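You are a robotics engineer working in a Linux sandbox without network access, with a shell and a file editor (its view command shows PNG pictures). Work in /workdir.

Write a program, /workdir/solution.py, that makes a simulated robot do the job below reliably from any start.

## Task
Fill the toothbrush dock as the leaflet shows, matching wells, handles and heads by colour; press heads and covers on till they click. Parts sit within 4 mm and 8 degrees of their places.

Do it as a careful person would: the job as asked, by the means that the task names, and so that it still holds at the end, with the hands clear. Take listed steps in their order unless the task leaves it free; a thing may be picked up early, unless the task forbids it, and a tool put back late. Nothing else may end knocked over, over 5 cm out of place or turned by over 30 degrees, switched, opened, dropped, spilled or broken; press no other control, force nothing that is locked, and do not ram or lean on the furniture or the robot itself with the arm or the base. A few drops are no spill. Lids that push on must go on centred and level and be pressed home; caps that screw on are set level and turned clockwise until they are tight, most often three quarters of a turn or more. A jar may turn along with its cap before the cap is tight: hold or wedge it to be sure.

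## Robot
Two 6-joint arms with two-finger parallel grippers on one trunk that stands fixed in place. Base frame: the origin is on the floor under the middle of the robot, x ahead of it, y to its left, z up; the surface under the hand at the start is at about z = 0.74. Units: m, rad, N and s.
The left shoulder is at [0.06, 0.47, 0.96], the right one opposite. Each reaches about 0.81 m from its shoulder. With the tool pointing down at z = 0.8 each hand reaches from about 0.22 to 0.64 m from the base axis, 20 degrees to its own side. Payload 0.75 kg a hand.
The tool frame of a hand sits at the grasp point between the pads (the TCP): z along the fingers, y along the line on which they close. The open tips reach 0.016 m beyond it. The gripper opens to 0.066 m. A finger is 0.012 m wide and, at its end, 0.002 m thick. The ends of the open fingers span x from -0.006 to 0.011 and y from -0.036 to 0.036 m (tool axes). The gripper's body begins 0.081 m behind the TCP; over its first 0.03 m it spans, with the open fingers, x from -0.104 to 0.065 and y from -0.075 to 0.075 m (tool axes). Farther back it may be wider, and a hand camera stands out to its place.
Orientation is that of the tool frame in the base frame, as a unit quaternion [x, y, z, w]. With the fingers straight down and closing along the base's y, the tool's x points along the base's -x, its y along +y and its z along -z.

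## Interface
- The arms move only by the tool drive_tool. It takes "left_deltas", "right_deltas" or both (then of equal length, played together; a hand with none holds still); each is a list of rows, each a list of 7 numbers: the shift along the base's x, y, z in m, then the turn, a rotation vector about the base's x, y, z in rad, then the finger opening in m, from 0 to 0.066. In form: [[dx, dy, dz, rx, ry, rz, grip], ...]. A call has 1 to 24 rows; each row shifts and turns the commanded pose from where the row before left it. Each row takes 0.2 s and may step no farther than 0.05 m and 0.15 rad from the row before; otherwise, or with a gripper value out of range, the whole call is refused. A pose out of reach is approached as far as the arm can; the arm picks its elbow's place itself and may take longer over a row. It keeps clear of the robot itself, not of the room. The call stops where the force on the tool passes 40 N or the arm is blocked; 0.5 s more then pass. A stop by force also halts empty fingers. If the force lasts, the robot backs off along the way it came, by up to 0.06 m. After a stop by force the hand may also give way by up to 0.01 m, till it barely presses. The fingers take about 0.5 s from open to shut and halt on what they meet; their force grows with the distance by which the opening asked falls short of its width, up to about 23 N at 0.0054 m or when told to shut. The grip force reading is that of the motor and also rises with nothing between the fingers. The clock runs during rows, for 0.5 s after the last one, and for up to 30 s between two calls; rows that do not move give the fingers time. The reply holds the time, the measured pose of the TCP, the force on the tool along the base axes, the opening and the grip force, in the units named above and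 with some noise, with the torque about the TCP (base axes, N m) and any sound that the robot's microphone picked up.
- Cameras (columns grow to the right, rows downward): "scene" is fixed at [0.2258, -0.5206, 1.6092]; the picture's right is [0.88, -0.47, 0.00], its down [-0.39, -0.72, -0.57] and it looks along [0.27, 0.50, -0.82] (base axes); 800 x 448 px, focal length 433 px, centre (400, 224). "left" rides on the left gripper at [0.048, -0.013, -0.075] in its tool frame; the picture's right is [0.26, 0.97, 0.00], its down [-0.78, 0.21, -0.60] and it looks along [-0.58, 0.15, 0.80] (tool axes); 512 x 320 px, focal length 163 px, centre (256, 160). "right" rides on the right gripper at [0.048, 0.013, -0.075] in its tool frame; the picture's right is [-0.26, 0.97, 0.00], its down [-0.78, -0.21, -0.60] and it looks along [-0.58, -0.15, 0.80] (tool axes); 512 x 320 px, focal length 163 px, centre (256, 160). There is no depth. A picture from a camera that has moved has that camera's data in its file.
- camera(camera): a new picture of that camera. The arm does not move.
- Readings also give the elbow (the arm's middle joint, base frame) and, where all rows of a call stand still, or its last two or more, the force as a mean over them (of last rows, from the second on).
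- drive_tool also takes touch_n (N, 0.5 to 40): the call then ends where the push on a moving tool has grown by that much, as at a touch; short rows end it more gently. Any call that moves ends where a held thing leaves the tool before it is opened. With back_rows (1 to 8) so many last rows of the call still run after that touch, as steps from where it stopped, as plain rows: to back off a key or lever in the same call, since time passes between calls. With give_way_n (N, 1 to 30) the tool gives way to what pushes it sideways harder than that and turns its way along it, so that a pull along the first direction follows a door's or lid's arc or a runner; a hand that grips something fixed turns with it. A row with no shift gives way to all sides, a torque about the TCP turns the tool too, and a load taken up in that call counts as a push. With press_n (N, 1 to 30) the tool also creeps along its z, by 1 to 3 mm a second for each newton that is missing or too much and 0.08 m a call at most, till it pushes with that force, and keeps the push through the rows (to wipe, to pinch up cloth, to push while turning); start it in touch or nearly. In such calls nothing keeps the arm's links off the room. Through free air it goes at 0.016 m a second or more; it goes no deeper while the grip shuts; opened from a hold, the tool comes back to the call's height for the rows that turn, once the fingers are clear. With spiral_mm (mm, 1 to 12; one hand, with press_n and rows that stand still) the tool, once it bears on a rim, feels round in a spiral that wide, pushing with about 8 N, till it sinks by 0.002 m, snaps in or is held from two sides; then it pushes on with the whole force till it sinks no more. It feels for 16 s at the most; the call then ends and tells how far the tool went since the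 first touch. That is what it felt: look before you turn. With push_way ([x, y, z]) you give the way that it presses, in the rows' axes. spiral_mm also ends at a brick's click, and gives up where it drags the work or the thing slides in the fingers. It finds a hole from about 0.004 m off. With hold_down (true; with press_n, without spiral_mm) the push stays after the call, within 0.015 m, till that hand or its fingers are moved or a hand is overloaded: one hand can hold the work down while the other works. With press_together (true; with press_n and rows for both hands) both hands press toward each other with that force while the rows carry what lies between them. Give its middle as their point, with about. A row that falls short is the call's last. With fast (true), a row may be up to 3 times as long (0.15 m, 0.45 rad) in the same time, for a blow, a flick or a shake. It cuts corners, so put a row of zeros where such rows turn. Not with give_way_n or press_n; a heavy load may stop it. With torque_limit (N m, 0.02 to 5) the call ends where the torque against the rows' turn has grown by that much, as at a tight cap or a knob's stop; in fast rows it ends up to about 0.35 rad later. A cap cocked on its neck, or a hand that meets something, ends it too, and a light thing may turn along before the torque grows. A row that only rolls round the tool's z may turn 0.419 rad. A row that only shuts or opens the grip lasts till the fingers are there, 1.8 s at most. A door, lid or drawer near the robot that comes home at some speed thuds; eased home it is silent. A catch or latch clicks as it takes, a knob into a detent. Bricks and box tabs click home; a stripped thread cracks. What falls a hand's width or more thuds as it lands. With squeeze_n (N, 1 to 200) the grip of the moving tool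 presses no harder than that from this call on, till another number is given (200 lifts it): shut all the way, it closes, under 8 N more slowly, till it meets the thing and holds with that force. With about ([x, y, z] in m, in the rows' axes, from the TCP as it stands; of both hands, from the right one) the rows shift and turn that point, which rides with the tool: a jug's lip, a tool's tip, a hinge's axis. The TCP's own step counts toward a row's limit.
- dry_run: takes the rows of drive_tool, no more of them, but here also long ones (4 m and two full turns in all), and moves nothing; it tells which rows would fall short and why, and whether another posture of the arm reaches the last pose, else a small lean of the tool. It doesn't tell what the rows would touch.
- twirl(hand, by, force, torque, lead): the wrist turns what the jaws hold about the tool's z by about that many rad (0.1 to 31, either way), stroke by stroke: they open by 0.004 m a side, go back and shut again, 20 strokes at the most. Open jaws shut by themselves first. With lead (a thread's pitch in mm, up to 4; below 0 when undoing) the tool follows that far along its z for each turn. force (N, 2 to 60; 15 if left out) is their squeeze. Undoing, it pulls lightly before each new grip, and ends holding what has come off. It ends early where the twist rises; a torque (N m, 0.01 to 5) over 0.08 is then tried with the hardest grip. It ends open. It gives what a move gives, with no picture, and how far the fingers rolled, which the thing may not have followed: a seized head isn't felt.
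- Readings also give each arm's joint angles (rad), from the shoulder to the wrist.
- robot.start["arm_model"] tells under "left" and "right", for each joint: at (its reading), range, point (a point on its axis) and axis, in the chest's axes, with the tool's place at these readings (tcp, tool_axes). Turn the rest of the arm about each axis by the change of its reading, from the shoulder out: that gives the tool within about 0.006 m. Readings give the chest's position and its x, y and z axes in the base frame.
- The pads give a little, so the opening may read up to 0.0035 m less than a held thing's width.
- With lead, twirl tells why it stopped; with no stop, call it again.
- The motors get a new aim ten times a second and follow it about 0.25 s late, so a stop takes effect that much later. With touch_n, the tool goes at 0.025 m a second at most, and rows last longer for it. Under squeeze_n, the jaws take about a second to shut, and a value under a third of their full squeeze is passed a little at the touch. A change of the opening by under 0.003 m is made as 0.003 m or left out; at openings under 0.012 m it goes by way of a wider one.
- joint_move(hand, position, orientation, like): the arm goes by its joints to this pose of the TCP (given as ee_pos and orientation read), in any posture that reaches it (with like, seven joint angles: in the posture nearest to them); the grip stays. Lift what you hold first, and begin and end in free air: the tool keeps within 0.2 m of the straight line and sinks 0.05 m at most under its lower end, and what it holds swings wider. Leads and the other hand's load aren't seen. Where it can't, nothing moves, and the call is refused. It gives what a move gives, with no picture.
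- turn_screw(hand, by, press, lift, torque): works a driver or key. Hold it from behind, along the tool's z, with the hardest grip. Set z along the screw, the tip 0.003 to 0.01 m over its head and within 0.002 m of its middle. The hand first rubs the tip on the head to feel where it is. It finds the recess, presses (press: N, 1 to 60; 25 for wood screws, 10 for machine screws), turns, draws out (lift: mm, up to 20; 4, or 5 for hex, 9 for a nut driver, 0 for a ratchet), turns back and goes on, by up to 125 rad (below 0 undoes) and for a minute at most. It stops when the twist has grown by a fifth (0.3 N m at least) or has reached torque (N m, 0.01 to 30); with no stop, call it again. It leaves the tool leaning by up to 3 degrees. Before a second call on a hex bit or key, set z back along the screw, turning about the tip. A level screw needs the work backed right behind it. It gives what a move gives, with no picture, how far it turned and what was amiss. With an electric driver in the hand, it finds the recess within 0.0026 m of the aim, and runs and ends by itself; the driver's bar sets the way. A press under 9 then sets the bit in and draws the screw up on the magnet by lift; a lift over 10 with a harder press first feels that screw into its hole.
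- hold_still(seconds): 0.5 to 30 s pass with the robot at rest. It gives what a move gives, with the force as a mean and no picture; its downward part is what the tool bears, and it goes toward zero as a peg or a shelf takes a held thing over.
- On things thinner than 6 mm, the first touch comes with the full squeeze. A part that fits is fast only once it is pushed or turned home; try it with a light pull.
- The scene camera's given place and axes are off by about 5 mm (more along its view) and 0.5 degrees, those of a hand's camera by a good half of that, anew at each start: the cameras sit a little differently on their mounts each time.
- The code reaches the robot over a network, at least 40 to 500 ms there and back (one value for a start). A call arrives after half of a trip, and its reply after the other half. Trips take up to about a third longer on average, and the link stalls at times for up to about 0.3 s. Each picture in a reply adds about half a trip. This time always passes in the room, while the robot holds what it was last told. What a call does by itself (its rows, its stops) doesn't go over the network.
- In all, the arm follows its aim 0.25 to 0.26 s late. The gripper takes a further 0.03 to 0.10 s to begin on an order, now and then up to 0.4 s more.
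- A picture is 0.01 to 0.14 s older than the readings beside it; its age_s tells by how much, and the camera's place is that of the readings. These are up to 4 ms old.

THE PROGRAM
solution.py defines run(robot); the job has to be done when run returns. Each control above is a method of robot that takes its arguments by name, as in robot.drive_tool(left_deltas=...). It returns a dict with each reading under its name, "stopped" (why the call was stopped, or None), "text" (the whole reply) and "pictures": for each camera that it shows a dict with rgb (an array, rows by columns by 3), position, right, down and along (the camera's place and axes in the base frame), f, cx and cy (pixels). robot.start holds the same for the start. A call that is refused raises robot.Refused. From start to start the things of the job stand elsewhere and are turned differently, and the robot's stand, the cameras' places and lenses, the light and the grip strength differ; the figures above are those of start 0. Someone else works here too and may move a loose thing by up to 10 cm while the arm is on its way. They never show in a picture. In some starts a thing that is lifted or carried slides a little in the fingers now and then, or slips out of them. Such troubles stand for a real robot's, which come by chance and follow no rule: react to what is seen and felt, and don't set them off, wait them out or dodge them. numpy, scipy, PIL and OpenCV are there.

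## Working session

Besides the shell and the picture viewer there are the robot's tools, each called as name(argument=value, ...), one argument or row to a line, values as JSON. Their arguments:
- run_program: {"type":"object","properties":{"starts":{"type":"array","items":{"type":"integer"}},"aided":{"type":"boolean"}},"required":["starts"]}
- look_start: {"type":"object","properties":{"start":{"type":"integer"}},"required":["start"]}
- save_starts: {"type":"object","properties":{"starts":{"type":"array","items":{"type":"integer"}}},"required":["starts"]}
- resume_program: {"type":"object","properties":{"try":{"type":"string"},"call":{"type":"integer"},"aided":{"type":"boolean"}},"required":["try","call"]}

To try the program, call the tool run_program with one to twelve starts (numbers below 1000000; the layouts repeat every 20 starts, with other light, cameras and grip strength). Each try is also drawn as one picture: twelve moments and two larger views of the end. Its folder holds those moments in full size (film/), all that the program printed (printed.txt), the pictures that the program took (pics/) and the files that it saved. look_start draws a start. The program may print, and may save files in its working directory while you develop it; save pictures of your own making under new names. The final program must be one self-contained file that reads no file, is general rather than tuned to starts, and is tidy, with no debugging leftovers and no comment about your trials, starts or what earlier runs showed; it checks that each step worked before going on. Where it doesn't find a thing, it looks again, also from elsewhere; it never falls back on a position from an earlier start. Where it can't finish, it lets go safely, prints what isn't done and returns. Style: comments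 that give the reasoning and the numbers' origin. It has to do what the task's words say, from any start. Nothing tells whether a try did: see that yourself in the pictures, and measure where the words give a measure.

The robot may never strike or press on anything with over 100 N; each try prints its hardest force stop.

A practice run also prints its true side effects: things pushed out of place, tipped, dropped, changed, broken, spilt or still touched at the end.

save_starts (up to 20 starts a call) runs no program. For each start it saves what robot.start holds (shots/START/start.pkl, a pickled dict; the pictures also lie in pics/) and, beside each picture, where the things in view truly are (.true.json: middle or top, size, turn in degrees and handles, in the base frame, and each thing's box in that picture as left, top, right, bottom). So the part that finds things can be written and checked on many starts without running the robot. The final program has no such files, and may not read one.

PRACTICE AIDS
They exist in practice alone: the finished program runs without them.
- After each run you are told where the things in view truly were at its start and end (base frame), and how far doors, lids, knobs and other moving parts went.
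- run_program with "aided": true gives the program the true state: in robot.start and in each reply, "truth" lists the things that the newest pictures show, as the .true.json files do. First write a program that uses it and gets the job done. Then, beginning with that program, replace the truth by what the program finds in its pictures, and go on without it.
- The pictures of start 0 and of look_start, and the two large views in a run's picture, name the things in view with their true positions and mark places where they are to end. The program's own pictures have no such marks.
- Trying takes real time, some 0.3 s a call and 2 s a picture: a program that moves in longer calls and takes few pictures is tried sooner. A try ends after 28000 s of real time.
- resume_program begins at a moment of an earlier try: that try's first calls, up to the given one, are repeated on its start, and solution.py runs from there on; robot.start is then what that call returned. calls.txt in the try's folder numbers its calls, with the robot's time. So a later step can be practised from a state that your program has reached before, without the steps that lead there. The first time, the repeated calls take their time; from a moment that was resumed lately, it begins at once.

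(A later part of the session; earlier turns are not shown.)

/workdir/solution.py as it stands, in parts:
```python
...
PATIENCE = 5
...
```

```bash
cd /workdir; cat src/c_vision.py
```

```text
# ---------------------------------------------------------------- pictures

def step(value, softness):
    return 1 / (1 + np.exp(-np.clip(value / softness, -30, 30)))


def tones(rgb):
    """Redness, blueness and brightness as logarithms, so that shade changes only the last."""
    red, green, blue = np.moveaxis(np.log(np.maximum(rgb, 0) + 0.04), -1, 0)
    return red - green, blue - green, (red + green + blue) / 3


# How much a pixel has each look, from its tones relative to the table's grey. The bounds lie midway between the
# measured tones of a look and those of its nearest neighbour (yellow and wood, pink and red, clear and table).
LOOKS = {
    "blue": lambda r, b, light: step(b - r - 0.27, 0.05) * step(b - 0.15, 0.04),
    "pink": lambda r, b, light: step(r - 0.24, 0.04) * step(b + 0.08, 0.04) * step(0.85 - r + b, 0.06),
    "green": lambda r, b, light: step(-r - 0.15, 0.05) * step(-b - 0.15, 0.05),
    "yellow": lambda r, b, light: step(-b - 0.45 - 3 * np.maximum(r - 0.2, 0), 0.06) * step(r + 0.05, 0.05),
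    "red": lambda r, b, light: step(r - b - 0.8, 0.06) * step(b + 0.35, 0.05),
    "wood": lambda r, b, light: step(r - 0.12, 0.04) * step(0.5 - r, 0.04) * step(-b - 0.2, 0.04),
    "white": lambda r, b, light: step(light + 0.7, 0.1) * step(0.3 - np.hypot(r - 0.08, b + 0.05), 0.04),
    "pale": lambda r, b, light: step(light + 1.35, 0.1) * step(0.3 - np.hypot(r - 0.05, b + 0.05), 0.04),
    "bright": lambda r, b, light: step(light - 0.05, 0.07) * step(0.3 - np.hypot(r - 0.08, b + 0.05), 0.04),
    "clear": lambda r, b, light: step(b - r - 0.06, 0.02) * step(0.27 - b + r, 0.05) * step(light + 0.8, 0.1),
    "grey": lambda r, b, light: (step(light + 1.05, 0.08) * step(-0.33 - light, 0.04)
                                 * step(0.15 - np.hypot(r, b), 0.03)),
    "dark": lambda r, b, light: step(-0.6 - light, 0.1) * step(0.3 - np.hypot(r, b), 0.05),
    "black": lambda r, b, light: step(-1.35 - light, 0.1) * step(0.3 - np.hypot(r, b), 0.05),
}
GAMMA = 1.6


def given_pose(picture):
    axes = np.stack([picture["right"], picture["down"], picture["along"]], 1)
    return np.array(picture["position"]), turn(turn_vector(axes))


class View:
    """One picture, with the arms' joints and openings at its time. `position` and `axes` are the camera's pose: at
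    first as given, then as the model has it."""

    def __init__(self, camera, picture, joints, widths, grey=None):
        self.camera, self.joints, self.widths = camera, dict(joints), dict(widths)
        self.rgb, self.focal = picture["rgb"], picture["f"]
        self.centre = np.array([picture["cx"], picture["cy"]]) - 0.5
        self.position, self.axes = self.given = given_pose(picture)
        self.grey = self.table_colour(grey)
        self.image = (self.rgb / self.grey).astype(np.float32)

    def table_colour(self, otherwise):
        """The colour of the lit table top, which takes out the camera's cast and the light's."""
        grid = np.mgrid[0.28:0.68:40j, -0.55:0.55:90j].reshape(2, -1).T
        pixels, seen = self.project(np.c_[grid, np.full(len(grid), TABLE)])
        colours = self.rgb[tuple(pixels[seen].astype(int).T[::-1])].astype(float)
        colours = colours[(colours.min(1) > 0.72 * colours.max(1)) & (colours.min(1) > 55)]
        if len(colours) < 40:
            return np.full(3, 170.0) if otherwise is None else otherwise
        return np.median(colours[colours.sum(1) >= np.percentile(colours.sum(1), 40)], 0)

    def project(self, points, border=0):
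        """Pixels of points in the base frame, and whether they lie in the picture."""
        local = (points - self.position) @ self.axes
        pixels = self.centre + self.focal * local[..., :2] / np.maximum(local[..., 2:], MM)
        size = np.array(self.rgb.shape[1::-1]) - 1
        return pixels, (local[..., 2] > 0.02) & ((pixels >= border) & (pixels <= size - border)).all(-1)

    def gradient(self, points, normals):
        """How far each point's pixel moves along its normal when the point moves along x, y and z."""
        local = (points - self.position) @ self.axes
        sloped = np.c_[normals, -(normals * local[:, :2]).sum(1) / local[:, 2]]
        return sloped @ self.axes.T * self.focal / local[:, 2:]

    def find_edges(self, pixels, normals, looks, reach):
        """Searches `reach` pixels to both sides of each point for a step from its look to something else. Gives the
        offset along the normal, whether a step was found, and whether the robot's black is in the way."""
        offsets = np.arange(-2 * np.ceil(reach.max()) - 7, 2 * np.ceil(reach.max()) + 8) / 2
        line = pixels[:, None] + offsets[:, None] * normals[:, None]
        beside = normals[:, None, ::-1] * [-0.8, 0.8]
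        colours = sum(cv2.remap(self.image, (line + k * beside).astype(np.float32), None, cv2.INTER_CUBIC,
                                borderMode=cv2.BORDER_REPLICATE) for k in (-1, 0, 1)) / 3
        shades = np.array(tones(colours))
        match = np.zeros(colours.shape[:2])
        for look in set(looks):
            match[looks == look] = LOOKS[look](*shades[:, looks == look])
        black = LOOKS["black"](*shades) * (looks != "dark")[:, None]

        def shifted(values, samples):
            return values[:, 5 + samples:len(offsets) - 5 + samples]

        # The lens blurs light, not the picture's gamma-coded values; in those a bright thing would seem swollen.
        light = np.maximum(colours, 0) ** GAMMA
        slope = np.linalg.norm(shifted(light, 1) - shifted(light, -1)
                               + (shifted(light, 2) - shifted(light, -2)) / 2, axis=2)
        inside = np.maximum(shifted(match, -3), shifted(match, -4))
        evidence = inside * (1 - np.minimum(shifted(match, 3), shifted(match, 4)))
        # A clear cover takes on the colour of what lies behind it, but is always bluer than that.
        blue = shades[1] - shades[0]
        bluer = step(shifted(blue, -4) - shifted(blue, 4) - 0.05, 0.015) * step(0.5 - np.abs(shifted(blue, -4)), 0.05)
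        # White is told from the table's grey only where it is the brighter.
        brighter = inside * step(shifted(shades[2], -3) - shifted(shades[2], 4) - 0.12, 0.03)
        evidence = np.where((looks == "white")[:, None], np.maximum(evidence, brighter), evidence)
        contrast = np.linalg.norm([shifted(shade, -3) - shifted(shade, 3) for shade in shades], axis=0)
        evidence = np.where((looks == "pale")[:, None], inside * step(contrast - 0.13, 0.03), evidence)
        evidence = np.where((looks == "clear")[:, None], bluer, evidence) * (1 - shifted(black, 4))
        offsets = offsets[6:-6]
        before, here, after = slope[:, :-2], slope[:, 1:-1], slope[:, 2:]
        near = np.exp(-0.5 * (offsets / reach[:, None]) ** 2) * (np.abs(offsets) <= reach[:, None])
        score = ((here >= before) & (here > after)) * evidence[:, 1:-1] * here ** 0.3 * near
        best = np.arange(len(pixels)), score.argmax(1)
        curve = np.minimum(before[best] - 2 * here[best] + after[best], -1e-9)
        found = (score[best] > 0) & (evidence[:, 1:-1][best] > 0.35)
        middle = black.shape[1] // 2
        blocked = black[:, middle - 4:middle + 5].max(1) > 0.5
        return offsets[best[1]] + found * 0.25 * (before[best] - after[best]) / curve, found, blocked


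# ---------------------------------------------------------------- the model

# Spread of each arm's errors: six joint zeros (the task's 2 to 6 degrees at the tool lie mostly in the wrist), the
# shift and tilt of its foot, and the shift and turn of its camera. Then the scene camera's shift and turn.
ARM_DOUBT = np.r_[0.02, 0.025, 0.025, 0.05, 0.04, 0.05, [4 * MM] * 3, 0.006, 0.006, [3 * MM] * 3, [0.004] * 3]
ERROR_DOUBT = np.r_[ARM_DOUBT, ARM_DOUBT, [7 * MM] * 3, [0.01] * 3]
CAMERA_COLUMNS = {"left": np.arange(17), "right": np.arange(17, 34), "scene": np.arange(34, 40)}
# An edge is found to 0.1 to 0.2 px, but neighbours err alike, so each counts for less. A whole edge may also seem
# swollen by blur, and a whole picture may be off by what the arm crept since it was taken.
EDGE_DOUBT, SWELL_DOUBT = 0.4, 0.25
PICTURE_DOUBT = np.r_[[0.12 * MM] * 3, [0.0005] * 3]


def unseen(fits, due):
    """Whether too little of a thing's outline was found for it to be there. Where a thing is, half or more of the
    points that are due fit; up to a quarter may fit by chance where it is not."""
    return fits < 0.3 * due - 10


def well_seen(fits, due):
    return fits > max(0.4 * due, 25)


class Edges:
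    """The edge points of one view: `local` in the frame of their `owner`, the index of a thing (-1: the fingers), and
    the line in the picture (`normals`, `distance`) that each was found on."""

    def __init__(self, **columns):
        self.__dict__.update(columns)

    def only(self, keep):
        return Edges(**{name: values[keep] for name, values in self.__dict__.items()})


class Model:
    """Extended Kalman filter over the errors of arms and cameras and the poses of the things (six columns each)."""

    def __init__(self):
        self.errors, self.cov, self.things = 0 * ERROR_DOUBT, np.diag(ERROR_DOUBT ** 2), []

    def add(self, thing, doubt):
        thing.columns, thing.doubt = len(self.cov) + np.arange(6), doubt
        self.cov = np.pad(self.cov, (0, 6))
        self.things.append(thing)
        self.loosen(thing, doubt)
        return thing

    def remove(self, thing):
        self.cov = np.delete(np.delete(self.cov, thing.columns, 0), thing.columns, 1)
        self.things.remove(thing)
        for index, other in enumerate(self.things):
            other.columns = len(self.errors) + 6 * index + np.arange(6)

    def loosen(self, thing, doubt):
        """Adds doubt about a thing's shifts and turns, in the frame that its pose is kept in. It turns about its foot
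        or, if it is held, about the pads. Gives the changes of the estimate that the doubts stand for."""
        spread = np.zeros((len(self.cov), 6))
        spread[thing.columns] = twists(PADS - thing.position if thing.hand else np.zeros(3), EYE) * doubt
        self.cov = self.cov + spread @ spread.T
        return spread

    def forget(self, thing, which):
        """Makes some of a thing's six coordinates certain at their present values."""
        self.cov[thing.columns[which]] = self.cov[:, thing.columns[which]] = 0

    def true_chain(self, hand, q):
        """As chain(), but where the arm truly is at these readings."""
        errors = self.errors[CAMERA_COLUMNS[hand]]
        position, axes, points, ways = chain(hand, q + errors[:6])
        tilt = turn([*errors[9:11], 0])
        foot = SHOULDER[hand] + errors[6:9] - tilt @ SHOULDER[hand]
        return foot + position @ tilt.T, tilt @ axes, foot + points @ tilt.T, ways @ tilt.T

    def joints_for(self, hand, position, axes, like=None):
        """The readings at which the tool truly has this pose."""
        errors = self.errors[CAMERA_COLUMNS[hand]]
        tilt = turn([*errors[9:11], 0])
        upright = SHOULDER[hand] + (position - SHOULDER[hand] - errors[6:9]) @ tilt
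        return solve_joints(hand, upright, tilt.T @ axes, like) - errors[:6]

    def tool(self, hand, q):
        """Position, axes and twists (how it moves with each column) of a tool; pose() and aim() give the same."""
        position, axes, points, ways = self.true_chain(hand, q)
        motion = np.zeros((6, len(self.cov)))
        motion[:, CAMERA_COLUMNS[hand][:11]] = np.hstack([np.hstack([np.cross(points, ways), ways]).T,
                                                          twists(SHOULDER[hand], EYE)[:, :5]])
        return position, axes, motion

    def frame(self, hand, joints):
        return self.tool(hand, joints[hand]) if hand else (np.zeros(3), EYE, np.zeros((6, len(self.cov))))

    def pose(self, thing, joints):
        origin, axes, motion = self.frame(thing.hand, joints)
        position = origin + axes @ thing.position
        motion[:, thing.columns] = twists(position, axes)
        return position, axes @ thing.axes, motion

    def aim(self, view):
        """Sets the view's camera pose from the present errors."""
        columns = CAMERA_COLUMNS[view.camera][-6:]
        hand = view.camera if view.camera in SIDE else None
        origin, axes, motion = self.frame(hand, view.joints)
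        offset, mount = camera_mount(hand) if hand else view.given
        view.position = origin + axes @ (offset + self.errors[columns[:3]])
        view.axes = axes @ turn(self.errors[columns[3:]]) @ mount
        motion[:, columns] = twists(view.position, axes)
        return view.position, view.axes, motion

    def hand_over(self, thing, hand, joints):
        """From now on the thing rides with this hand, or with none."""
        position, axes, motion = self.pose(thing, joints)
        origin, frame, carried = self.frame(hand, joints)
        change = np.eye(len(self.cov))
        change[thing.columns] = np.linalg.solve(twists(position, frame), motion - carried)
        self.cov = change @ self.cov @ change.T
        thing.hand, thing.position, thing.axes = hand, (position - origin) @ frame, frame.T @ axes

    def snapshot(self):
        return self.errors, [(thing.position, thing.axes) for thing in self.things]

    def restore(self, snapshot, change):
        self.errors = snapshot[0] + change[:len(self.errors)]
        for thing, (position, axes) in zip(self.things, snapshot[1]):
            thing.position = position + change[thing.columns[:3]]
            thing.axes = turn(change[thing.columns[3:]]) @ axes

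    def poses(self, view):
        """The poses of all things at a view's time, and last that of the tool that the camera rides on."""
        own = view.camera if view.camera in SIDE else None
        return [self.pose(thing, view.joints) for thing in self.things] + [self.frame(own, view.joints)]

    def linearise(self, view, edges):
        """Each edge point's pixel, how it moves along its normal with each column, and how with the camera alone."""
        poses, camera = self.poses(view), self.aim(view)[2]
        points = np.zeros_like(edges.local)
        rows, jitter = np.zeros((len(points), len(self.cov))), np.zeros((len(points), 6))
        for owner in np.unique(edges.owner):
            mine, (position, axes, motion) = edges.owner == owner, poses[owner]
            points[mine] = position + edges.local[mine] @ axes.T
            gradient = view.gradient(points[mine], edges.normals[mine])
            lever = np.c_[gradient, np.cross(points[mine], gradient)]
            rows[mine] = lever @ (motion - camera)
            if owner >= 0 and self.things[owner].hand != view.camera:
                jitter[mine] = lever @ twists(view.position, EYE)
        return view.project(points)[0], rows, jitter

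    def hidden(self, view, points, poses, slack=0.4 * MM):
        """Which points an arm or a thing hides from the view."""
        hidden = np.zeros(len(points), bool)
        for hand in SIDE:
            centres, radii = arm_balls(self, hand, view.joints[hand][None], view.widths[hand])
            hidden |= behind(view.position, points, centres[0], radii)
        for thing, (position, axes, _) in zip(self.things, poses):
            hidden |= thing.solid.hides((view.position - position) @ axes, (points - position) @ axes, slack)
        return hidden

    def expect(self, view, only):
        """The edge points that the view should show, of all things or of those in `only`."""
        self.aim(view)
        poses, pieces = self.poses(view), []
        for owner, (thing, (position, axes, _)) in enumerate(zip(self.things, poses)):
            if only is None or thing in only:
                eye = (view.position - position) @ axes
                pieces += [(owner, edge) for surface in thing.surfaces for edge in surface.outline(eye)]
        if view.widths.get(view.camera, 0) > OPEN - MM:
            pieces += [(-1, edge) for edge in finger_outline(view.widths[view.camera])]
        if not pieces:
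            return None
        counts = [len(edge[0]) for _, edge in pieces]
        owner = np.repeat([index for index, _ in pieces], counts)
        local, tangents, outward = (np.concatenate([edge[k] for _, edge in pieces]) for k in range(3))
        axes = np.array([pose[1] for pose in poses])[owner]
        points = np.array([pose[0] for pose in poses])[owner] + np.einsum("nij,nj->ni", axes, local)
        pixels, seen = view.project(points, border=4)
        along, out = (view.project(points + 0.1 * MM * np.einsum("nij,nj->ni", axes, unit(way)))[0] - pixels
                      for way in (tangents, outward))
        normals = unit(along[:, ::-1] * [-1, 1])
        across = (normals * out).sum(1)
        # An edge is of no use where its samples crowd, or where 5 mm of the thing fill less than 1.5 pixels.
        seen &= (np.abs(across) > 0.03) & (np.linalg.norm(along, axis=1) > 0.02)
        seen[seen] &= ~self.hidden(view, points[seen], poses) | (owner[seen] < 0)
        edges = Edges(owner=owner, local=local, normals=normals * np.sign(across)[:, None],
                      group=np.repeat(np.arange(len(pieces)), counts),
                      looks=np.repeat([edge[3] for _, edge in pieces], counts))
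        return edges.only(seen) if seen.any() else None

    def measure(self, view, cov, limit, only):
        """Seeks each expected edge as far as its doubt goes, within `limit` pixels."""
        edges = self.expect(view, only)
        if edges is not None:
            pixels, rows, _ = self.linearise(view, edges)
            edges.reach = np.clip(2.5 * np.sqrt(np.abs((rows @ cov * rows).sum(1))), 2, limit)
            edges.offset, edges.found, edges.blocked = view.find_edges(pixels, edges.normals, edges.looks, edges.reach)
            edges.distance = (pixels * edges.normals).sum(1) + edges.offset
        return edges

    def measure_all(self, views, cov, limit, only=None):
        measured = [(view, self.measure(view, cov, limit, only)) for view in views]
        return [(view, edges) for view, edges in measured if edges is not None]

    def weigh(self, view, edges, change):
        """What one view's edges add to the normal equations, with its swell and jitter eliminated."""
        pixels, rows, jitter = self.linearise(view, edges)
        miss = edges.distance - (pixels * edges.normals).sum(1)
        scale = np.maximum(edges.reach / 4, EDGE_DOUBT)
        weights = 1 / (scale ** 2 + miss ** 2)
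        nuisance = np.c_[jitter * PICTURE_DOUBT, SWELL_DOUBT * (edges.group[:, None] == np.unique(edges.group))]
        both = np.c_[rows, miss + rows @ change]
        mixed = nuisance.T @ (both * weights[:, None])
        inner = nuisance.T @ (nuisance * weights[:, None]) + np.eye(nuisance.shape[1])
        return both.T @ (both * weights[:, None]) - mixed.T @ np.linalg.solve(inner, mixed)

    def support(self, measured):
        """For each thing, how many of its edge points fit, and how many should have."""
        counts = np.zeros((len(self.things) + 1, 2))
        for _, edges in measured:
            fits = edges.found & (np.abs(edges.offset) < 1)
            due = fits | ~edges.blocked & ~np.isin(edges.looks, ("white", "pale"))
            np.add.at(counts, edges.owner, np.c_[fits, due])
        return dict(zip(self.things, counts))

    def solve(self, measured, start, change):
        """One Gauss-Newton step from the estimate `start` + `change`. Gives the new change and its covariance."""
        total = np.zeros((len(change) + 1,) * 2)
        for view, edges in measured:
            if len(edges.owner):
                total += self.weigh(view, edges, change)
        cov = np.linalg.solve(np.eye(len(change)) + self.cov @ total[:-1, :-1], self.cov)
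        change = cov @ total[:-1, -1]
        self.restore(start, change)
        return change, (cov + cov.T) / 2

    def fit(self, views, limits, only, start, change):
        """Fits the things to the views from the estimate `start` + `change` on, searching less far in each round. A
        thing whose outline is not found is left as it was and does not sway the rest."""
        self.restore(start, change)
        for limit in (*limits, limits[-1]):
            measured = self.measure_all(views, self.cov, limit, only)
            support = self.support(measured)
            doubted = [index for index, (fits, due) in enumerate(support.values())
                       if limit == limits[-1] and fits < max(0.25 * due, 4)]
            measured = [(view, edges.only(edges.found & ~np.isin(edges.owner, doubted))) for view, edges in measured]
            for _ in range(2):
                change, cov = self.solve(measured, start, change)
        return support, change, cov

    def update(self, views, limits, only=None, afresh=False):
        """Takes the views into the estimate and returns the support of each thing. With `afresh` all that earlier
        fits have told is dropped, except as a place to start from, so that no view counts twice."""
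        start, change = self.snapshot(), np.zeros(len(self.cov))
        if afresh:
            change[:len(ERROR_DOUBT)] = self.errors
            start = 0 * ERROR_DOUBT, start[1]
            self.cov = np.diag(np.concatenate([ERROR_DOUBT, *(thing.doubt for thing in self.things)]) ** 2)
        support, _, self.cov = self.fit(views, limits, only, start, change)
        for view in views:
            self.aim(view)
        return support

    def worst_fit(self, views):
        """The share of the outlines that fit, in the view where it is least; one that shows little has no say."""
        counts = [sum(self.support([pair]).values()) for pair in self.measure_all(views, self.cov, 2)]
        return min((fits + 30) / (due + 30) for fits, due in counts)

    def calibrate(self, views):
        """Fits arms and cameras afresh. Errors that cancel in most postures may leave one view some 10 pixels off, so
        the search goes that far, and twice. The faint covers would only mislead it."""
        for _ in range(2):
            self.update(views, (20, 14, 9, 5, 3, 2), [thing for thing in self.things if thing.kind != "cover"], True)

    def pursue(self, views, thing, doubt, rng, rounds=5):
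        """As update(), for one part that may have moved farther than an edge can be told from its neighbours: the
        fit starts from several poses. One away from the expected pose has to be clearly better to be believed. A held
        part may also have swung far round between the pads; that is tried where nothing near fits well."""
        spread, start, best = self.loosen(thing, doubt), self.snapshot(), None
        guesses = [(size, 0) for size in np.repeat([0, 1, 2], [1, 6, 8])]
        guesses += [(0, way * swung) for swung in np.arange(10, 80, 7) * DEG for way in (1, -1) if thing.hand]
        for attempt, (size, swung) in enumerate(guesses):
            self.restore(start, 0 * spread[:, 0])
            if swung:
                thing.position = PADS + about(1, swung) @ (thing.position - PADS)
                thing.axes = about(1, swung) @ thing.axes
            support, _, cov = self.fit(views, (10, 5, 2), [thing], self.snapshot(), spread @ rng.normal(size=6) * size)
            fits, due = support[thing]
            score = fits - 0.3 * due - 5 * size - 15 * bool(swung)
            if best is None or score > best[0] and well_seen(fits, due):
                best = score, (fits, due), self.snapshot(), cov
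            if best[1][0] > max(0.8 - 0.02 * attempt, 0.55) * best[1][1] + 5:
                break
        self.restore(best[2], 0 * spread[:, 0])
        # The expected pose holds each fit back, so a part that has turned far is followed on from where it is now.
        if angle_between(start[1][self.things.index(thing)][1][:, 2], thing.axes[:, 2]) > 3 * DEG and rounds:
            return self.pursue(views, thing, doubt, rng, rounds - 1)
        self.cov = best[3]
        return best[1]
```

```bash
cd /workdir; cat build.py; cat work/p_all.py; cat work/dev.py; for s in 402 707 1025; do echo == $s; cat runs/027_start$s/printed.txt; wc -l runs/027_start$s/calls.txt; done
```

```text
import glob,sys
src='\n\n'.join(open(f).read() for f in sorted(glob.glob('/workdir/src/[a-y]_*.py')))
open('/workdir/work/sol.py','w').write(src)
if len(sys.argv)>1:
    if sys.argv[1]!='final': src+='\n\n'+open('/workdir/work/dev.py').read()+''.join('\n\n'+open('/workdir/work/'+f+'.py').read() for f in sys.argv[1:] if f!='dev')
    else: src=''.join(l for l in src.splitlines(True) if not l.rstrip().endswith('#dev'))
    open('/workdir/solution.py','w').write(src)
def run(robot):
    job=Job(Spy(robot))
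    try:
        job.work(); job.finish()
    except Exception:
        import traceback; dbg(traceback.format_exc()); print(traceback.format_exc()[-300:])
    dump()
say=dbg
# ---- dev hooks
import pickle as _pk, time as _time
np.set_printoptions(precision=1,suppress=True,linewidth=200)
LOG=dict(views=[],moves=[],truth={},events=[])
class Spy:
    def __init__(s,robot): s._r=robot; s.start=robot.start; s.Refused=robot.Refused; s.n=0; s.keys=set(); s.truth=robot.start.get('truth',[])
    def __getattr__(s,k):
        def f(**kw):
            s.n+=1; r=getattr(s._r,k)(**kw)
            if k!='camera':
                odd=[l for l in r['text'].split('\n') if not l.startswith(('t:','left_','right_','chest','left joints','right joints','truth'))]
                if odd: say('  !!',s.n,' | '.join(odd)[:200])
                new=set(r)-s.keys; s.keys|=new
                if new: dbg('keys',new)
            if k=='camera':
                s.truth=r.get('truth',[])
                for t in s.truth: LOG['truth'][(t['name'],tuple(t['centre']))]=t
            return r
        return f
_look,_glide=Rig.look,Rig.glide
def _l(s,*c):
    V=_look(s,*c)
    for v in V: LOG['views'].append(dict(camera=v.camera,rgb=v.rgb,f=v.focal,centre=v.centre,given=v.given,joints=v.joints,widths=v.widths,n=s.robot.n,truth=s.robot.truth))
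    return V
def _g(s,hand,path,*a,**k):
    q0=s.joints[hand].copy(); tr=s.trim[hand].copy(); r=_glide(s,hand,path,*a,**k)
    LOG['moves'].append((hand,q0,np.array(path),s.joints[hand].copy(),tr,s.command[hand].copy(),s.robot.n)); return r
Rig.look,Rig.glide=_l,_g
def dump(): _pk.dump(LOG,open('log.pkl','wb'))
_lines=open('debug.txt','w')
def dbg(*a): print(*a,file=_lines,flush=True)
def say(*a): print(*a); dbg(*a)
def _check(s,*things):
    dbg('   event',len(LOG['events']))
    T=list({(t['name'],tuple(t['centre'])):t for v in LOG['views'][-3:] for t in v['truth']}.values())
    for th in things:
        p,a=s.pose(th); c=p+a*(th.length/2 if th.kind not in BOXES else th.solid.half[2])
        cand=[t for t in T if th.kind==t['name'].split()[-1] and (th.colour not in COLOURS or th.colour in t['name'])]
        if cand:
            t=min(cand,key=lambda t:np.linalg.norm(c-t['centre'])); say('   vs truth',th,(c-t['centre'])*1e3,'tilt %.1f/%d'%(angle_between(a,UP)/DEG,t['tilt']),t['foot_top_z'],'hold',th.position*1e3 if th.hand else '')
    LOG['events'].append((len(LOG['views']),_pk.dumps(s.model.__dict__['errors']),[(t.kind,t.colour,t.position.copy(),t.axes.copy(),t.hand) for t in s.model.things]))
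Job.check=_check
== 402
looking again, since the cover is not where it was
looking again, since the cover is not where it was
looking again, since the left arm fell short: stopped in row 24 (left hand): the held thing left the tool; the commanded pose is now the measured one
looking again, since the cover is not where it was
looking again, since the cover is not where it was
not done: 4 x handle, 4 x head, 4 x cover
325 runs/027_start402/calls.txt
== 707
looking again, since the green handle is not where it was
looking again, since the green handle is not where it was
looking again, since the green handle is not where it was
looking again, since the green handle has slipped
looking again, since a handle is missing or out of reach
not done: 2 x handle, 2 x head, 2 x cover
546 runs/027_start707/calls.txt
== 1025
looking again, since the left hand does not get to its place
looking again, since the left hand does not get to its place
looking again, since the left hand does not get to its place
looking again, since the left hand does not get to its place
looking again, since the left hand does not get to its place
looking again, since the yellow handle is not where it was
not done: 1 x handle, 1 x head, 1 x cover
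970 runs/027_start1025/calls.txt
```

```bash
cd /workdir; ls runs/027_start402 runs/027_start402/film; ls runs/027_start402/pics | wc -l; ls runs/027_start402/pics | head; head -c 1500 runs/027_start402/calls.txt
```

```text
runs/027_start402:
calls.txt
film
film.png
pics
printed.txt
solution.py

runs/027_start402/film:
00_0s.png
01_30s.png
02_68s.png
03_147s.png
04_196s.png
05_282s.png
06_374s.png
07_500s.png
08_612s.png
09_669s.png
10_717s.png
11_817s.png
272
000_left.json
000_left.png
000_right.json
000_right.png
000_scene.json
000_scene.png
007_scene.json
007_scene.png
009_left.json
009_left.png
1 0.9 s joint_move
2 6.1 s drive_tool
3 7.0 s joint_move
4 11.4 s drive_tool
5 11.6 s camera
6 16.6 s drive_tool
7 16.8 s camera
8 19.9 s drive_tool
9 20.1 s camera
10 23.8 s drive_tool
11 24.1 s camera
12 26.8 s drive_tool
13 27.0 s camera
14 29.9 s drive_tool
15 30.1 s camera
16 33.6 s drive_tool
17 33.9 s camera
18 38.8 s drive_tool
19 39.0 s camera
20 44.1 s drive_tool
21 44.4 s camera
22 49.7 s drive_tool
23 54.5 s drive_tool
24 54.8 s camera
25 57.8 s drive_tool
26 58.1 s camera
27 61.8 s drive_tool
28 62.0 s camera
29 64.7 s drive_tool
30 64.9 s camera
31 67.8 s drive_tool
32 68.0 s camera
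33 71.7 s drive_tool
34 71.9 s camera
35 76.8 s drive_tool
36 77.0 s camera
37 82.2 s drive_tool
38 82.4 s camera
39 87.7 s drive_tool
40 121.8 s drive_tool
41 122.1 s camera
42 122.5 s camera
43 122.8 s camera
44 124.5 s drive_tool
45 127.0 s drive_tool
46 128.2 s drive_tool
47 131.0 s drive_tool
48 136.8 s drive_tool
49 140.6 s drive_tool
50 145.7 s drive_tool
51 145.9 s camera
52 146.3 s camera
53 146.7 s camera
54 153.2 s drive_tool
55 154.6 s drive_tool
56 160.2 s drive_tool
57 164.0 s drive_tool
58 164.2 s camera
59 169.3 s drive_tool
60 169.6 s camera
61 172.6 s drive_tool
62 172.9 s camera
63 176.4 s drive_tool
64 176.6 s camera
65 179.3 s drive_tool
66 179.6 s camera
67 182.7 s drive_tool
68 182.9 s camera
69 188.6 s drive_tool
70 190.6 s drive_tool
71 190.8 s camera
72 195.9 s drive_tool
73 196.2 s camera
74 201.3 s drive_tool
75 205.9 s drive_tool
76 206.2 s camera
77 209.
```

View /workdir/runs/027_start402/film.png

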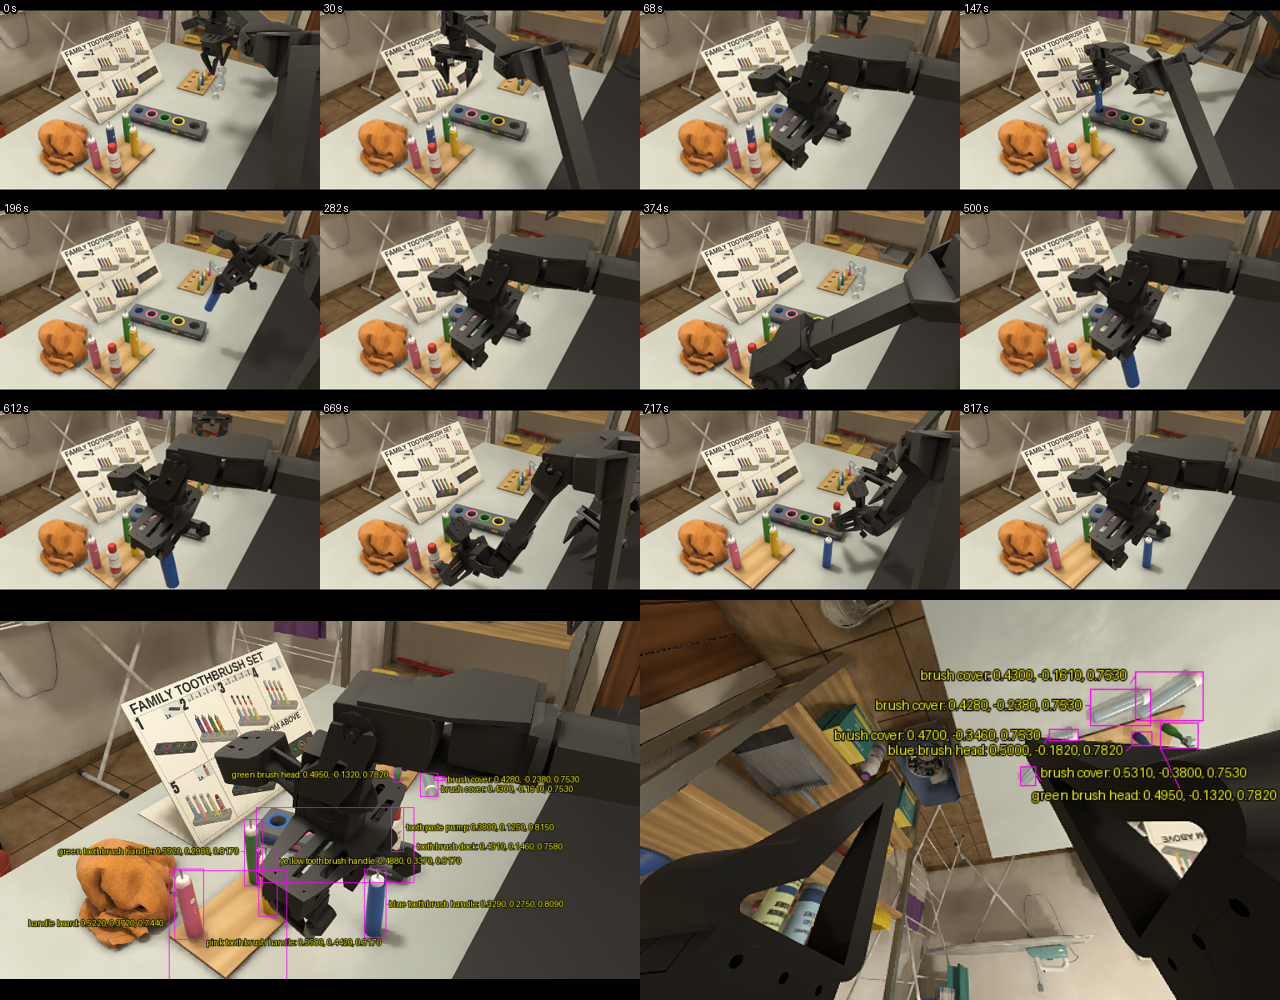

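```bash
cd /workdir
python3 build.py p_all; wc -l solution.py
```

```text
2295 solution.py
```

run_program(
  starts=[402,707,1025,301],
  aided=true,
)

```text
start 402: the program ran to its end; ended at 906 s after 357 calls; force stops 0; side effects: none; picture: runs/028_start402/film.png
truly, at the start (base frame, m): toothbrush dock middle [0.491, 0.146, 0.758], turned -169.0 degrees; blue toothbrush handle middle [0.555, 0.37, 0.817], turned -93.0 degrees; pink toothbrush handle middle [0.559, 0.442, 0.817], turned -93.0 degrees; green toothbrush handle middle [0.552, 0.298, 0.817], turned -93.0 degrees; yellow toothbrush handle middle [0.488, 0.337, 0.817], turned -93.0 degrees; toothpaste pump middle [0.49, 0.428, 0.811], turned -116.0 degrees; blue brush head middle [0.5, -0.182, 0.782], turned -84.0 degrees; brush cover middle [0.43, -0.161, 0.753], turned -145.0 degrees; pink brush head middle [0.511, -0.281, 0.782], turned -84.0 degrees; brush cover middle [0.47, -0.346, 0.753], turned 96.0 degrees; green brush head middle [0.495, -0.132, 0.782], turned -84.0 degrees; brush cover middle [0.531, -0.38, 0.753], turned 49.0 degrees; yellow brush head middle [0.506, -0.232, 0.782], turned -84.0 degrees; brush cover middle [0.428, -0.238, 0.753], turned -167.0 degrees; brush head board middle [0.535, -0.203, 0.749], turned -84.0 degrees; handle board middle [0.522, 0.372, 0.744], turned -93.0 degrees
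truly, at the end (base frame, m): toothbrush dock middle [0.491, 0.146, 0.758], turned -169.0 degrees; blue toothbrush handle middle [0.33, 0.276, 0.809], turned -151.0 degrees; pink toothbrush handle middle [0.558, 0.442, 0.817], turned -93.0 degrees; green toothbrush handle middle [0.552, 0.298, 0.817], turned -93.0 degrees; yellow toothbrush handle middle [0.488, 0.337, 0.817], turned -93.0 degrees; toothpaste pump middle [0.381, 0.125, 0.815], turned -142.0 degrees; blue brush head middle [0.5, -0.182, 0.782], turned -84.0 degrees; brush cover middle [0.43, -0.161, 0.753], turned -145.0 degrees; pink brush head middle [0.511, -0.281, 0.782], turned -84.0 degrees; brush cover middle [0.47, -0.346, 0.753], turned 96.0 degrees; green brush head middle [0.495, -0.132, 0.782], turned -84.0 degrees; brush cover middle [0.531, -0.38, 0.753], turned 49.0 degrees; yellow brush head middle [0.506, -0.232, 0.782], turned -84.0 degrees; brush cover middle [0.428, -0.238, 0.753], turned -167.0 degrees; handle board middle [0.522, 0.372, 0.744], turned -93.0 degrees
looking again, since the cover is not where it was
looking again, since the cover is not where it was
looking again, since the cover is not where it was
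looking again, since the cover is not where it was
looking again, since the cover is not where it was
not done: 4 x handle, 4 x head, 4 x cover

start 707: the program ran to its end; ended at 940 s after 533 calls; force stops 0; side effects: none; picture: runs/028_start707/film.png
truly, at the start (base frame, m): toothbrush dock middle [0.518, 0.088, 0.758], turned 126.0 degrees; blue toothbrush handle middle [0.55, 0.359, 0.817], turned -96.0 degrees; pink toothbrush handle middle [0.557, 0.431, 0.817], turned -96.0 degrees; green toothbrush handle middle [0.543, 0.288, 0.817], turned -96.0 degrees; yellow toothbrush handle middle [0.481, 0.33, 0.817], turned -96.0 degrees; toothpaste pump middle [0.377, 0.435, 0.757], turned -94.0 degrees; blue brush head middle [0.491, -0.194, 0.782], turned -85.0 degrees; brush cover middle [0.57, -0.268, 0.761], turned 61.0 degrees; pink brush head middle [0.499, -0.294, 0.782], turned -85.0 degrees; brush cover middle [0.384, -0.361, 0.753], turned -135.0 degrees; green brush head middle [0.487, -0.144, 0.782], turned -85.0 degrees; brush cover middle [0.513, -0.363, 0.753], turned -34.0 degrees; yellow brush head middle [0.495, -0.244, 0.782], turned -85.0 degrees; brush cover middle [0.591, -0.401, 0.753], turned 116.0 degrees; brush head board middle [0.525, -0.217, 0.749], turned -85.0 degrees; handle board middle [0.518, 0.362, 0.744], turned -96.0 degrees
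truly, at the end (base frame, m): toothbrush dock middle [0.518, 0.088, 0.758], turned 126.0 degrees; blue toothbrush handle middle [0.587, -0.005, 0.821], turned -57.0 degrees; pink toothbrush handle middle [0.554, 0.04, 0.821], turned -151.0 degrees; green toothbrush handle middle [0.52, 0.085, 0.821], turned -129.0 degrees; yellow toothbrush handle middle [0.489, 0.127, 0.821], turned -109.0 degrees; toothpaste pump middle [0.451, 0.179, 0.815], turned 52.0 degrees; blue brush head middle [0.587, -0.005, 0.907], turned -57.0 degrees; brush cover middle [0.554, 0.04, 0.906], turned -115.0 degrees; pink brush head middle [0.554, 0.04, 0.907], turned -84.0 degrees; brush cover middle [0.587, -0.005, 0.906], turned 126.0 degrees; green brush head middle [0.521, 0.085, 0.907], turned -98.0 degrees; brush cover middle [0.489, 0.127, 0.906], turned 98.0 degrees; yellow brush head middle [0.489, 0.127, 0.907], turned -72.0 degrees; brush cover middle [0.52, 0.085, 0.906], turned -133.0 degrees; handle board middle [0.518, 0.362, 0.744], turned -96.0 degrees
the dock is filled

start 1025: the program ran to its end; ended at 1364 s after 771 calls; force stops 0; side effects: none; picture: runs/028_start1025/film.png
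truly, at the start (base frame, m): toothbrush dock middle [0.572, 0.071, 0.758], turned 163.0 degrees; blue toothbrush handle middle [0.6, 0.292, 0.817], turned -97.0 degrees; pink toothbrush handle middle [0.608, 0.364, 0.817], turned -97.0 degrees; green toothbrush handle middle [0.591, 0.221, 0.817], turned -97.0 degrees; yellow toothbrush handle middle [0.53, 0.264, 0.817], turned -97.0 degrees; toothpaste pump middle [0.478, 0.264, 0.803], turned 147.0 degrees; blue brush head middle [0.533, -0.243, 0.782], turned -90.0 degrees; brush cover middle [0.537, -0.08, 0.753], turned -118.0 degrees; pink brush head middle [0.534, -0.343, 0.782], turned -90.0 degrees; brush cover middle [0.531, -0.423, 0.753], turned 2.0 degrees; green brush head middle [0.533, -0.193, 0.782], turned -90.0 degrees; brush cover middle [0.574, -0.395, 0.757], turned -150.0 degrees; yellow brush head middle [0.534, -0.293, 0.782], turned -90.0 degrees; brush cover middle [0.476, -0.336, 0.758], turned 99.0 degrees; brush head board middle [0.566, -0.267, 0.749], turned -90.0 degrees; handle board middle [0.567, 0.296, 0.744], turned -97.0 degrees
truly, at the end (base frame, m): toothbrush dock middle [0.539, 0.059, 0.758], turned 171.0 degrees; blue toothbrush handle middle [0.654, 0.041, 0.821], turned -57.0 degrees; pink toothbrush handle middle [0.599, 0.05, 0.821], turned -86.0 degrees; green toothbrush handle middle [0.543, 0.058, 0.821], turned -133.0 degrees; yellow toothbrush handle middle [0.49, 0.068, 0.821], turned -133.0 degrees; toothpaste pump middle [0.429, 0.076, 0.815], turned 119.0 degrees; blue brush head middle [0.654, 0.041, 0.907], turned -54.0 degrees; brush cover middle [0.49, 0.068, 0.906], turned -84.0 degrees; pink brush head middle [0.599, 0.05, 0.907], turned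 -52.0 degrees; brush cover middle [0.543, 0.058, 0.906], turned 132.0 degrees; green brush head middle [0.543, 0.058, 0.907], turned -31.0 degrees; brush cover middle [0.654, 0.041, 0.906], turned 140.0 degrees; yellow brush head middle [0.49, 0.068, 0.907], turned -16.0 degrees; brush cover middle [0.599, 0.05, 0.906], turned 38.0 degrees
looking again, since the cover does not go in
the dock is filled

start 301: the program ran to its end; ended at 1262 s after 524 calls; force stops 0; side effects: none; picture: runs/028_start301/film.png
truly, at the start (base frame, m): toothbrush dock middle [0.514, 0.008, 0.758], turned 37.0 degrees; blue toothbrush handle middle [0.551, 0.297, 0.817], turned -86.0 degrees; pink toothbrush handle middle [0.546, 0.368, 0.817], turned -86.0 degrees; green toothbrush handle middle [0.556, 0.225, 0.817], turned -86.0 degrees; yellow toothbrush handle middle [0.488, 0.256, 0.817], turned -86.0 degrees; toothpaste pump middle [0.489, 0.349, 0.811], turned -50.0 degrees; blue brush head middle [0.487, -0.241, 0.782], turned -87.0 degrees; brush cover middle [0.411, -0.33, 0.753], turned -154.0 degrees; pink brush head middle [0.492, -0.341, 0.782], turned -87.0 degrees; brush cover middle [0.557, -0.421, 0.753], turned 71.0 degrees; green brush head middle [0.485, -0.191, 0.782], turned -87.0 degrees; brush cover middle [0.446, -0.452, 0.753], turned -121.0 degrees; yellow brush head middle [0.49, -0.291, 0.782], turned -87.0 degrees; brush cover middle [0.341, -0.228, 0.753], turned -156.0 degrees; handle board middle [0.518, 0.294, 0.744], turned -86.0 degrees; brush head board middle [0.52, -0.265, 0.749], turned -87.0 degrees
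truly, at the end (base frame, m): toothbrush dock middle [0.514, 0.008, 0.758], turned 37.0 degrees; blue toothbrush handle middle [0.551, 0.297, 0.817], turned -86.0 degrees; pink toothbrush handle middle [0.546, 0.368, 0.817], turned -86.0 degrees; green toothbrush handle middle [0.556, 0.225, 0.817], turned -86.0 degrees; yellow toothbrush handle middle [0.363, 0.178, 0.809], turned -118.0 degrees; toothpaste pump middle [0.603, 0.076, 0.815], turned -140.0 degrees; blue brush head middle [0.487, -0.241, 0.782], turned -87.0 degrees; brush cover middle [0.411, -0.33, 0.753], turned -154.0 degrees; pink brush head middle [0.492, -0.341, 0.782], turned -87.0 degrees; brush cover middle [0.557, -0.421, 0.753], turned 71.0 degrees; green brush head middle [0.485, -0.191, 0.782], turned -87.0 degrees; brush cover middle [0.446, -0.452, 0.753], turned -121.0 degrees; yellow brush head middle [0.49, -0.291, 0.782], turned -87.0 degrees; brush cover middle [0.341, -0.228, 0.753], turned -156.0 degrees; handle board middle [0.518, 0.294, 0.744], turned -86.0 degrees
looking again, since the yellow handle is not where it was
looking again, since the yellow handle is not where it was
looking again, since the yellow handle does not go in
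looking again, since the yellow handle does not go in
looking again, since the yellow handle does not go in
not done: 4 x handle, 4 x head, 4 x cover
```

```bash
cd /workdir; grep -vE 'settle|keys|revise|offset|event' runs/028_start402/debug.txt | cut -c1-220 | head -60
```

```text
board 0.5713977217674255
    board [ 530.2 -210.5  740. ] [0. 0. 1.] 270.0 371.0
board 0.4848973751068115
    board [522.2 364.8 740. ] [0. 0. 1.] 261.0 372.0
blue handle strength 0.44 [562.1 366.1 748. ] [-0.1 -0.   1. ]
    blue handle [555.8 363.9 747.9] [ 0. -0.  1.] 523.0 834.0
pink handle strength 0.71 [564.  435.  740.6] [-0.  0.  1.]
    pink handle [560.3 435.7 748.5] [ 0. -0.  1.] 656.0 748.0
green handle strength 0.68 [555.4 290.5 741.2] [-0.  0.  1.]
    green handle [552.9 292.  748. ] [-0. -0.  1.] 690.0 823.0
yellow handle strength 0.75 [488.4 330.7 739.8] [ 0.  -0.1  1. ]
    yellow handle [488.7 331.1 747.9] [ 0. -0.  1.] 674.0 778.0
pump strength 0.56 [488.4 431.4 741.2] [ 0.  -0.1  1. ]
    pump [491.4 423.7 748.3] [ 0. -0.  1.] 709.0 781.0
blue head strength 0.57 [ 500.5 -189.3  746. ] [-0.1  0.   1. ]
    blue head [ 498.8 -188.8  748. ] [ 0. -0.  1.] 162.0 221.0
pink head strength 0.71 [ 509.9 -287.8  749.7] [ 0. -0.  1.]
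    pink head [ 509.3 -288.5  748.1] [-0. -0.  1.] 231.0 257.0
green head strength 0.71 [ 494.7 -138.3  745.9] [-0.1  0.   1. ]
    green head [ 493.8 -138.8  747.8] [ 0. -0.  1.] 192.0 203.0
yellow head strength 0.86 [ 504.  -236.2  746. ] [-0.  -0.1  1. ]
    yellow head [ 503.9 -238.5  747.9] [0. 0. 1.] 229.0 253.0
cover strength 0.66 [ 499.7 -359.7  761.1] [ 0.7 -0.7 -0.1]
    cover [ 497.2 -359.3  753. ] [ 0.8 -0.7  0. ] 441.0 475.0
    cover [ 566.7 -419.7  751.5] [-0.8  0.7  0. ] 339.0 414.0
cover strength 0.63 [ 418.7 -205.3  761.9] [ 0.2 -1.  -0.2]
    cover [ 417.4 -203.2  752.9] [ 0.2 -1.   0. ] 516.0 554.0
    cover [ 438.5 -294.3  750.5] [-0.2  1.   0.1] 338.0 444.0
cover strength 0.63 [ 408.3 -132.4  762.6] [ 0.5 -0.8 -0.2]
    cover [ 405.4 -131.9  753.1] [ 0.6 -0.8  0. ] 348.0 414.0
    cover [ 458.  -209.2  746.9] [-0.6  0.8  0.1] 289.0 372.0
cover strength 0.62 [ 463.9 -313.4  762.6] [ 0.1 -1.  -0.2]
    cover [ 464.1 -311.   753. ] [ 0.1 -1.   0. ] 479.0 521.0
    cover [ 473.8 -401.5  753.4] [-0.1  1.   0. ] 319.0 389.0
  worst fit 0.72 afresh True
survey t 88 16 things; missing []
fit blue handle left t 88 cost 0.08 slant 20 [31.6  0.  82.9] q [ 0.5  0.9  1.  -0.   0.9 -0. ]
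  look blue handle [118 196] | low:
   vs truth blue handle [ 1.8 -4.6  0.4] tilt 0.1/0 [0.748, 0.887] hold 
  width 25.5
  look blue handle [166 222] dock [251 265] | low: cover [ 4 48] cover [ 0 26]
   vs truth blue handle [ 1.  -6.2  0.3] tilt 0.2/0 [0.785, 0.925] hold [31.7 -0.1 82.2]
   vs truth dock [ 1.1 -5.1  0. ] tilt 0.0/0 [0.74, 0.776] hold 
TROUBLE the cover is not where it was
  gone cover
cover strength 0.63 [ 418.1 -205.5  762. ] [ 0.2 -1.  -0.1]
    cover [ 417.7 -203.   752.5] [ 0.2 -1.   0. ] 504.0 559.0
    cover [ 439.  -297.4  751.3] [-0.2  1.   0. ] 338.0 457.0
  worst fit 0.75 afresh False
survey t 244 16 things; missing []
fit blue handle left t 244 cost 0.03 slant 20 [32.   0.2 81.7] q [ 0.5  0.9  1.  -0.   0.9 -0. ]
  look blue handle [170 224] dock [252 263] | low: cover [ 0 26] cover [ 2 49]
   vs truth blue handle [ 1.1 -5.6  0.9] tilt 0.2/0 [0.786, 0.925] hold [31.3  0.2 82.1]
   vs truth dock [ 1.1 -5.2  0. ] tilt 0.0/0 [0.74, 0.776] hold 
TROUBLE the cover is not where it was
  gone cover
cover strength 0.65 [ 418.5 -203.2  761.3] [ 0.2 -1.  -0.1]
    cover [ 417.7 -202.9  752.3] [ 0.2 -1.   0. ] 493.0 532.0
    cover [ 438.7 -292.6  750.9] [-0.2  1.   0. ] 363.0 444.0
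  worst fit 0.70 afresh False
```

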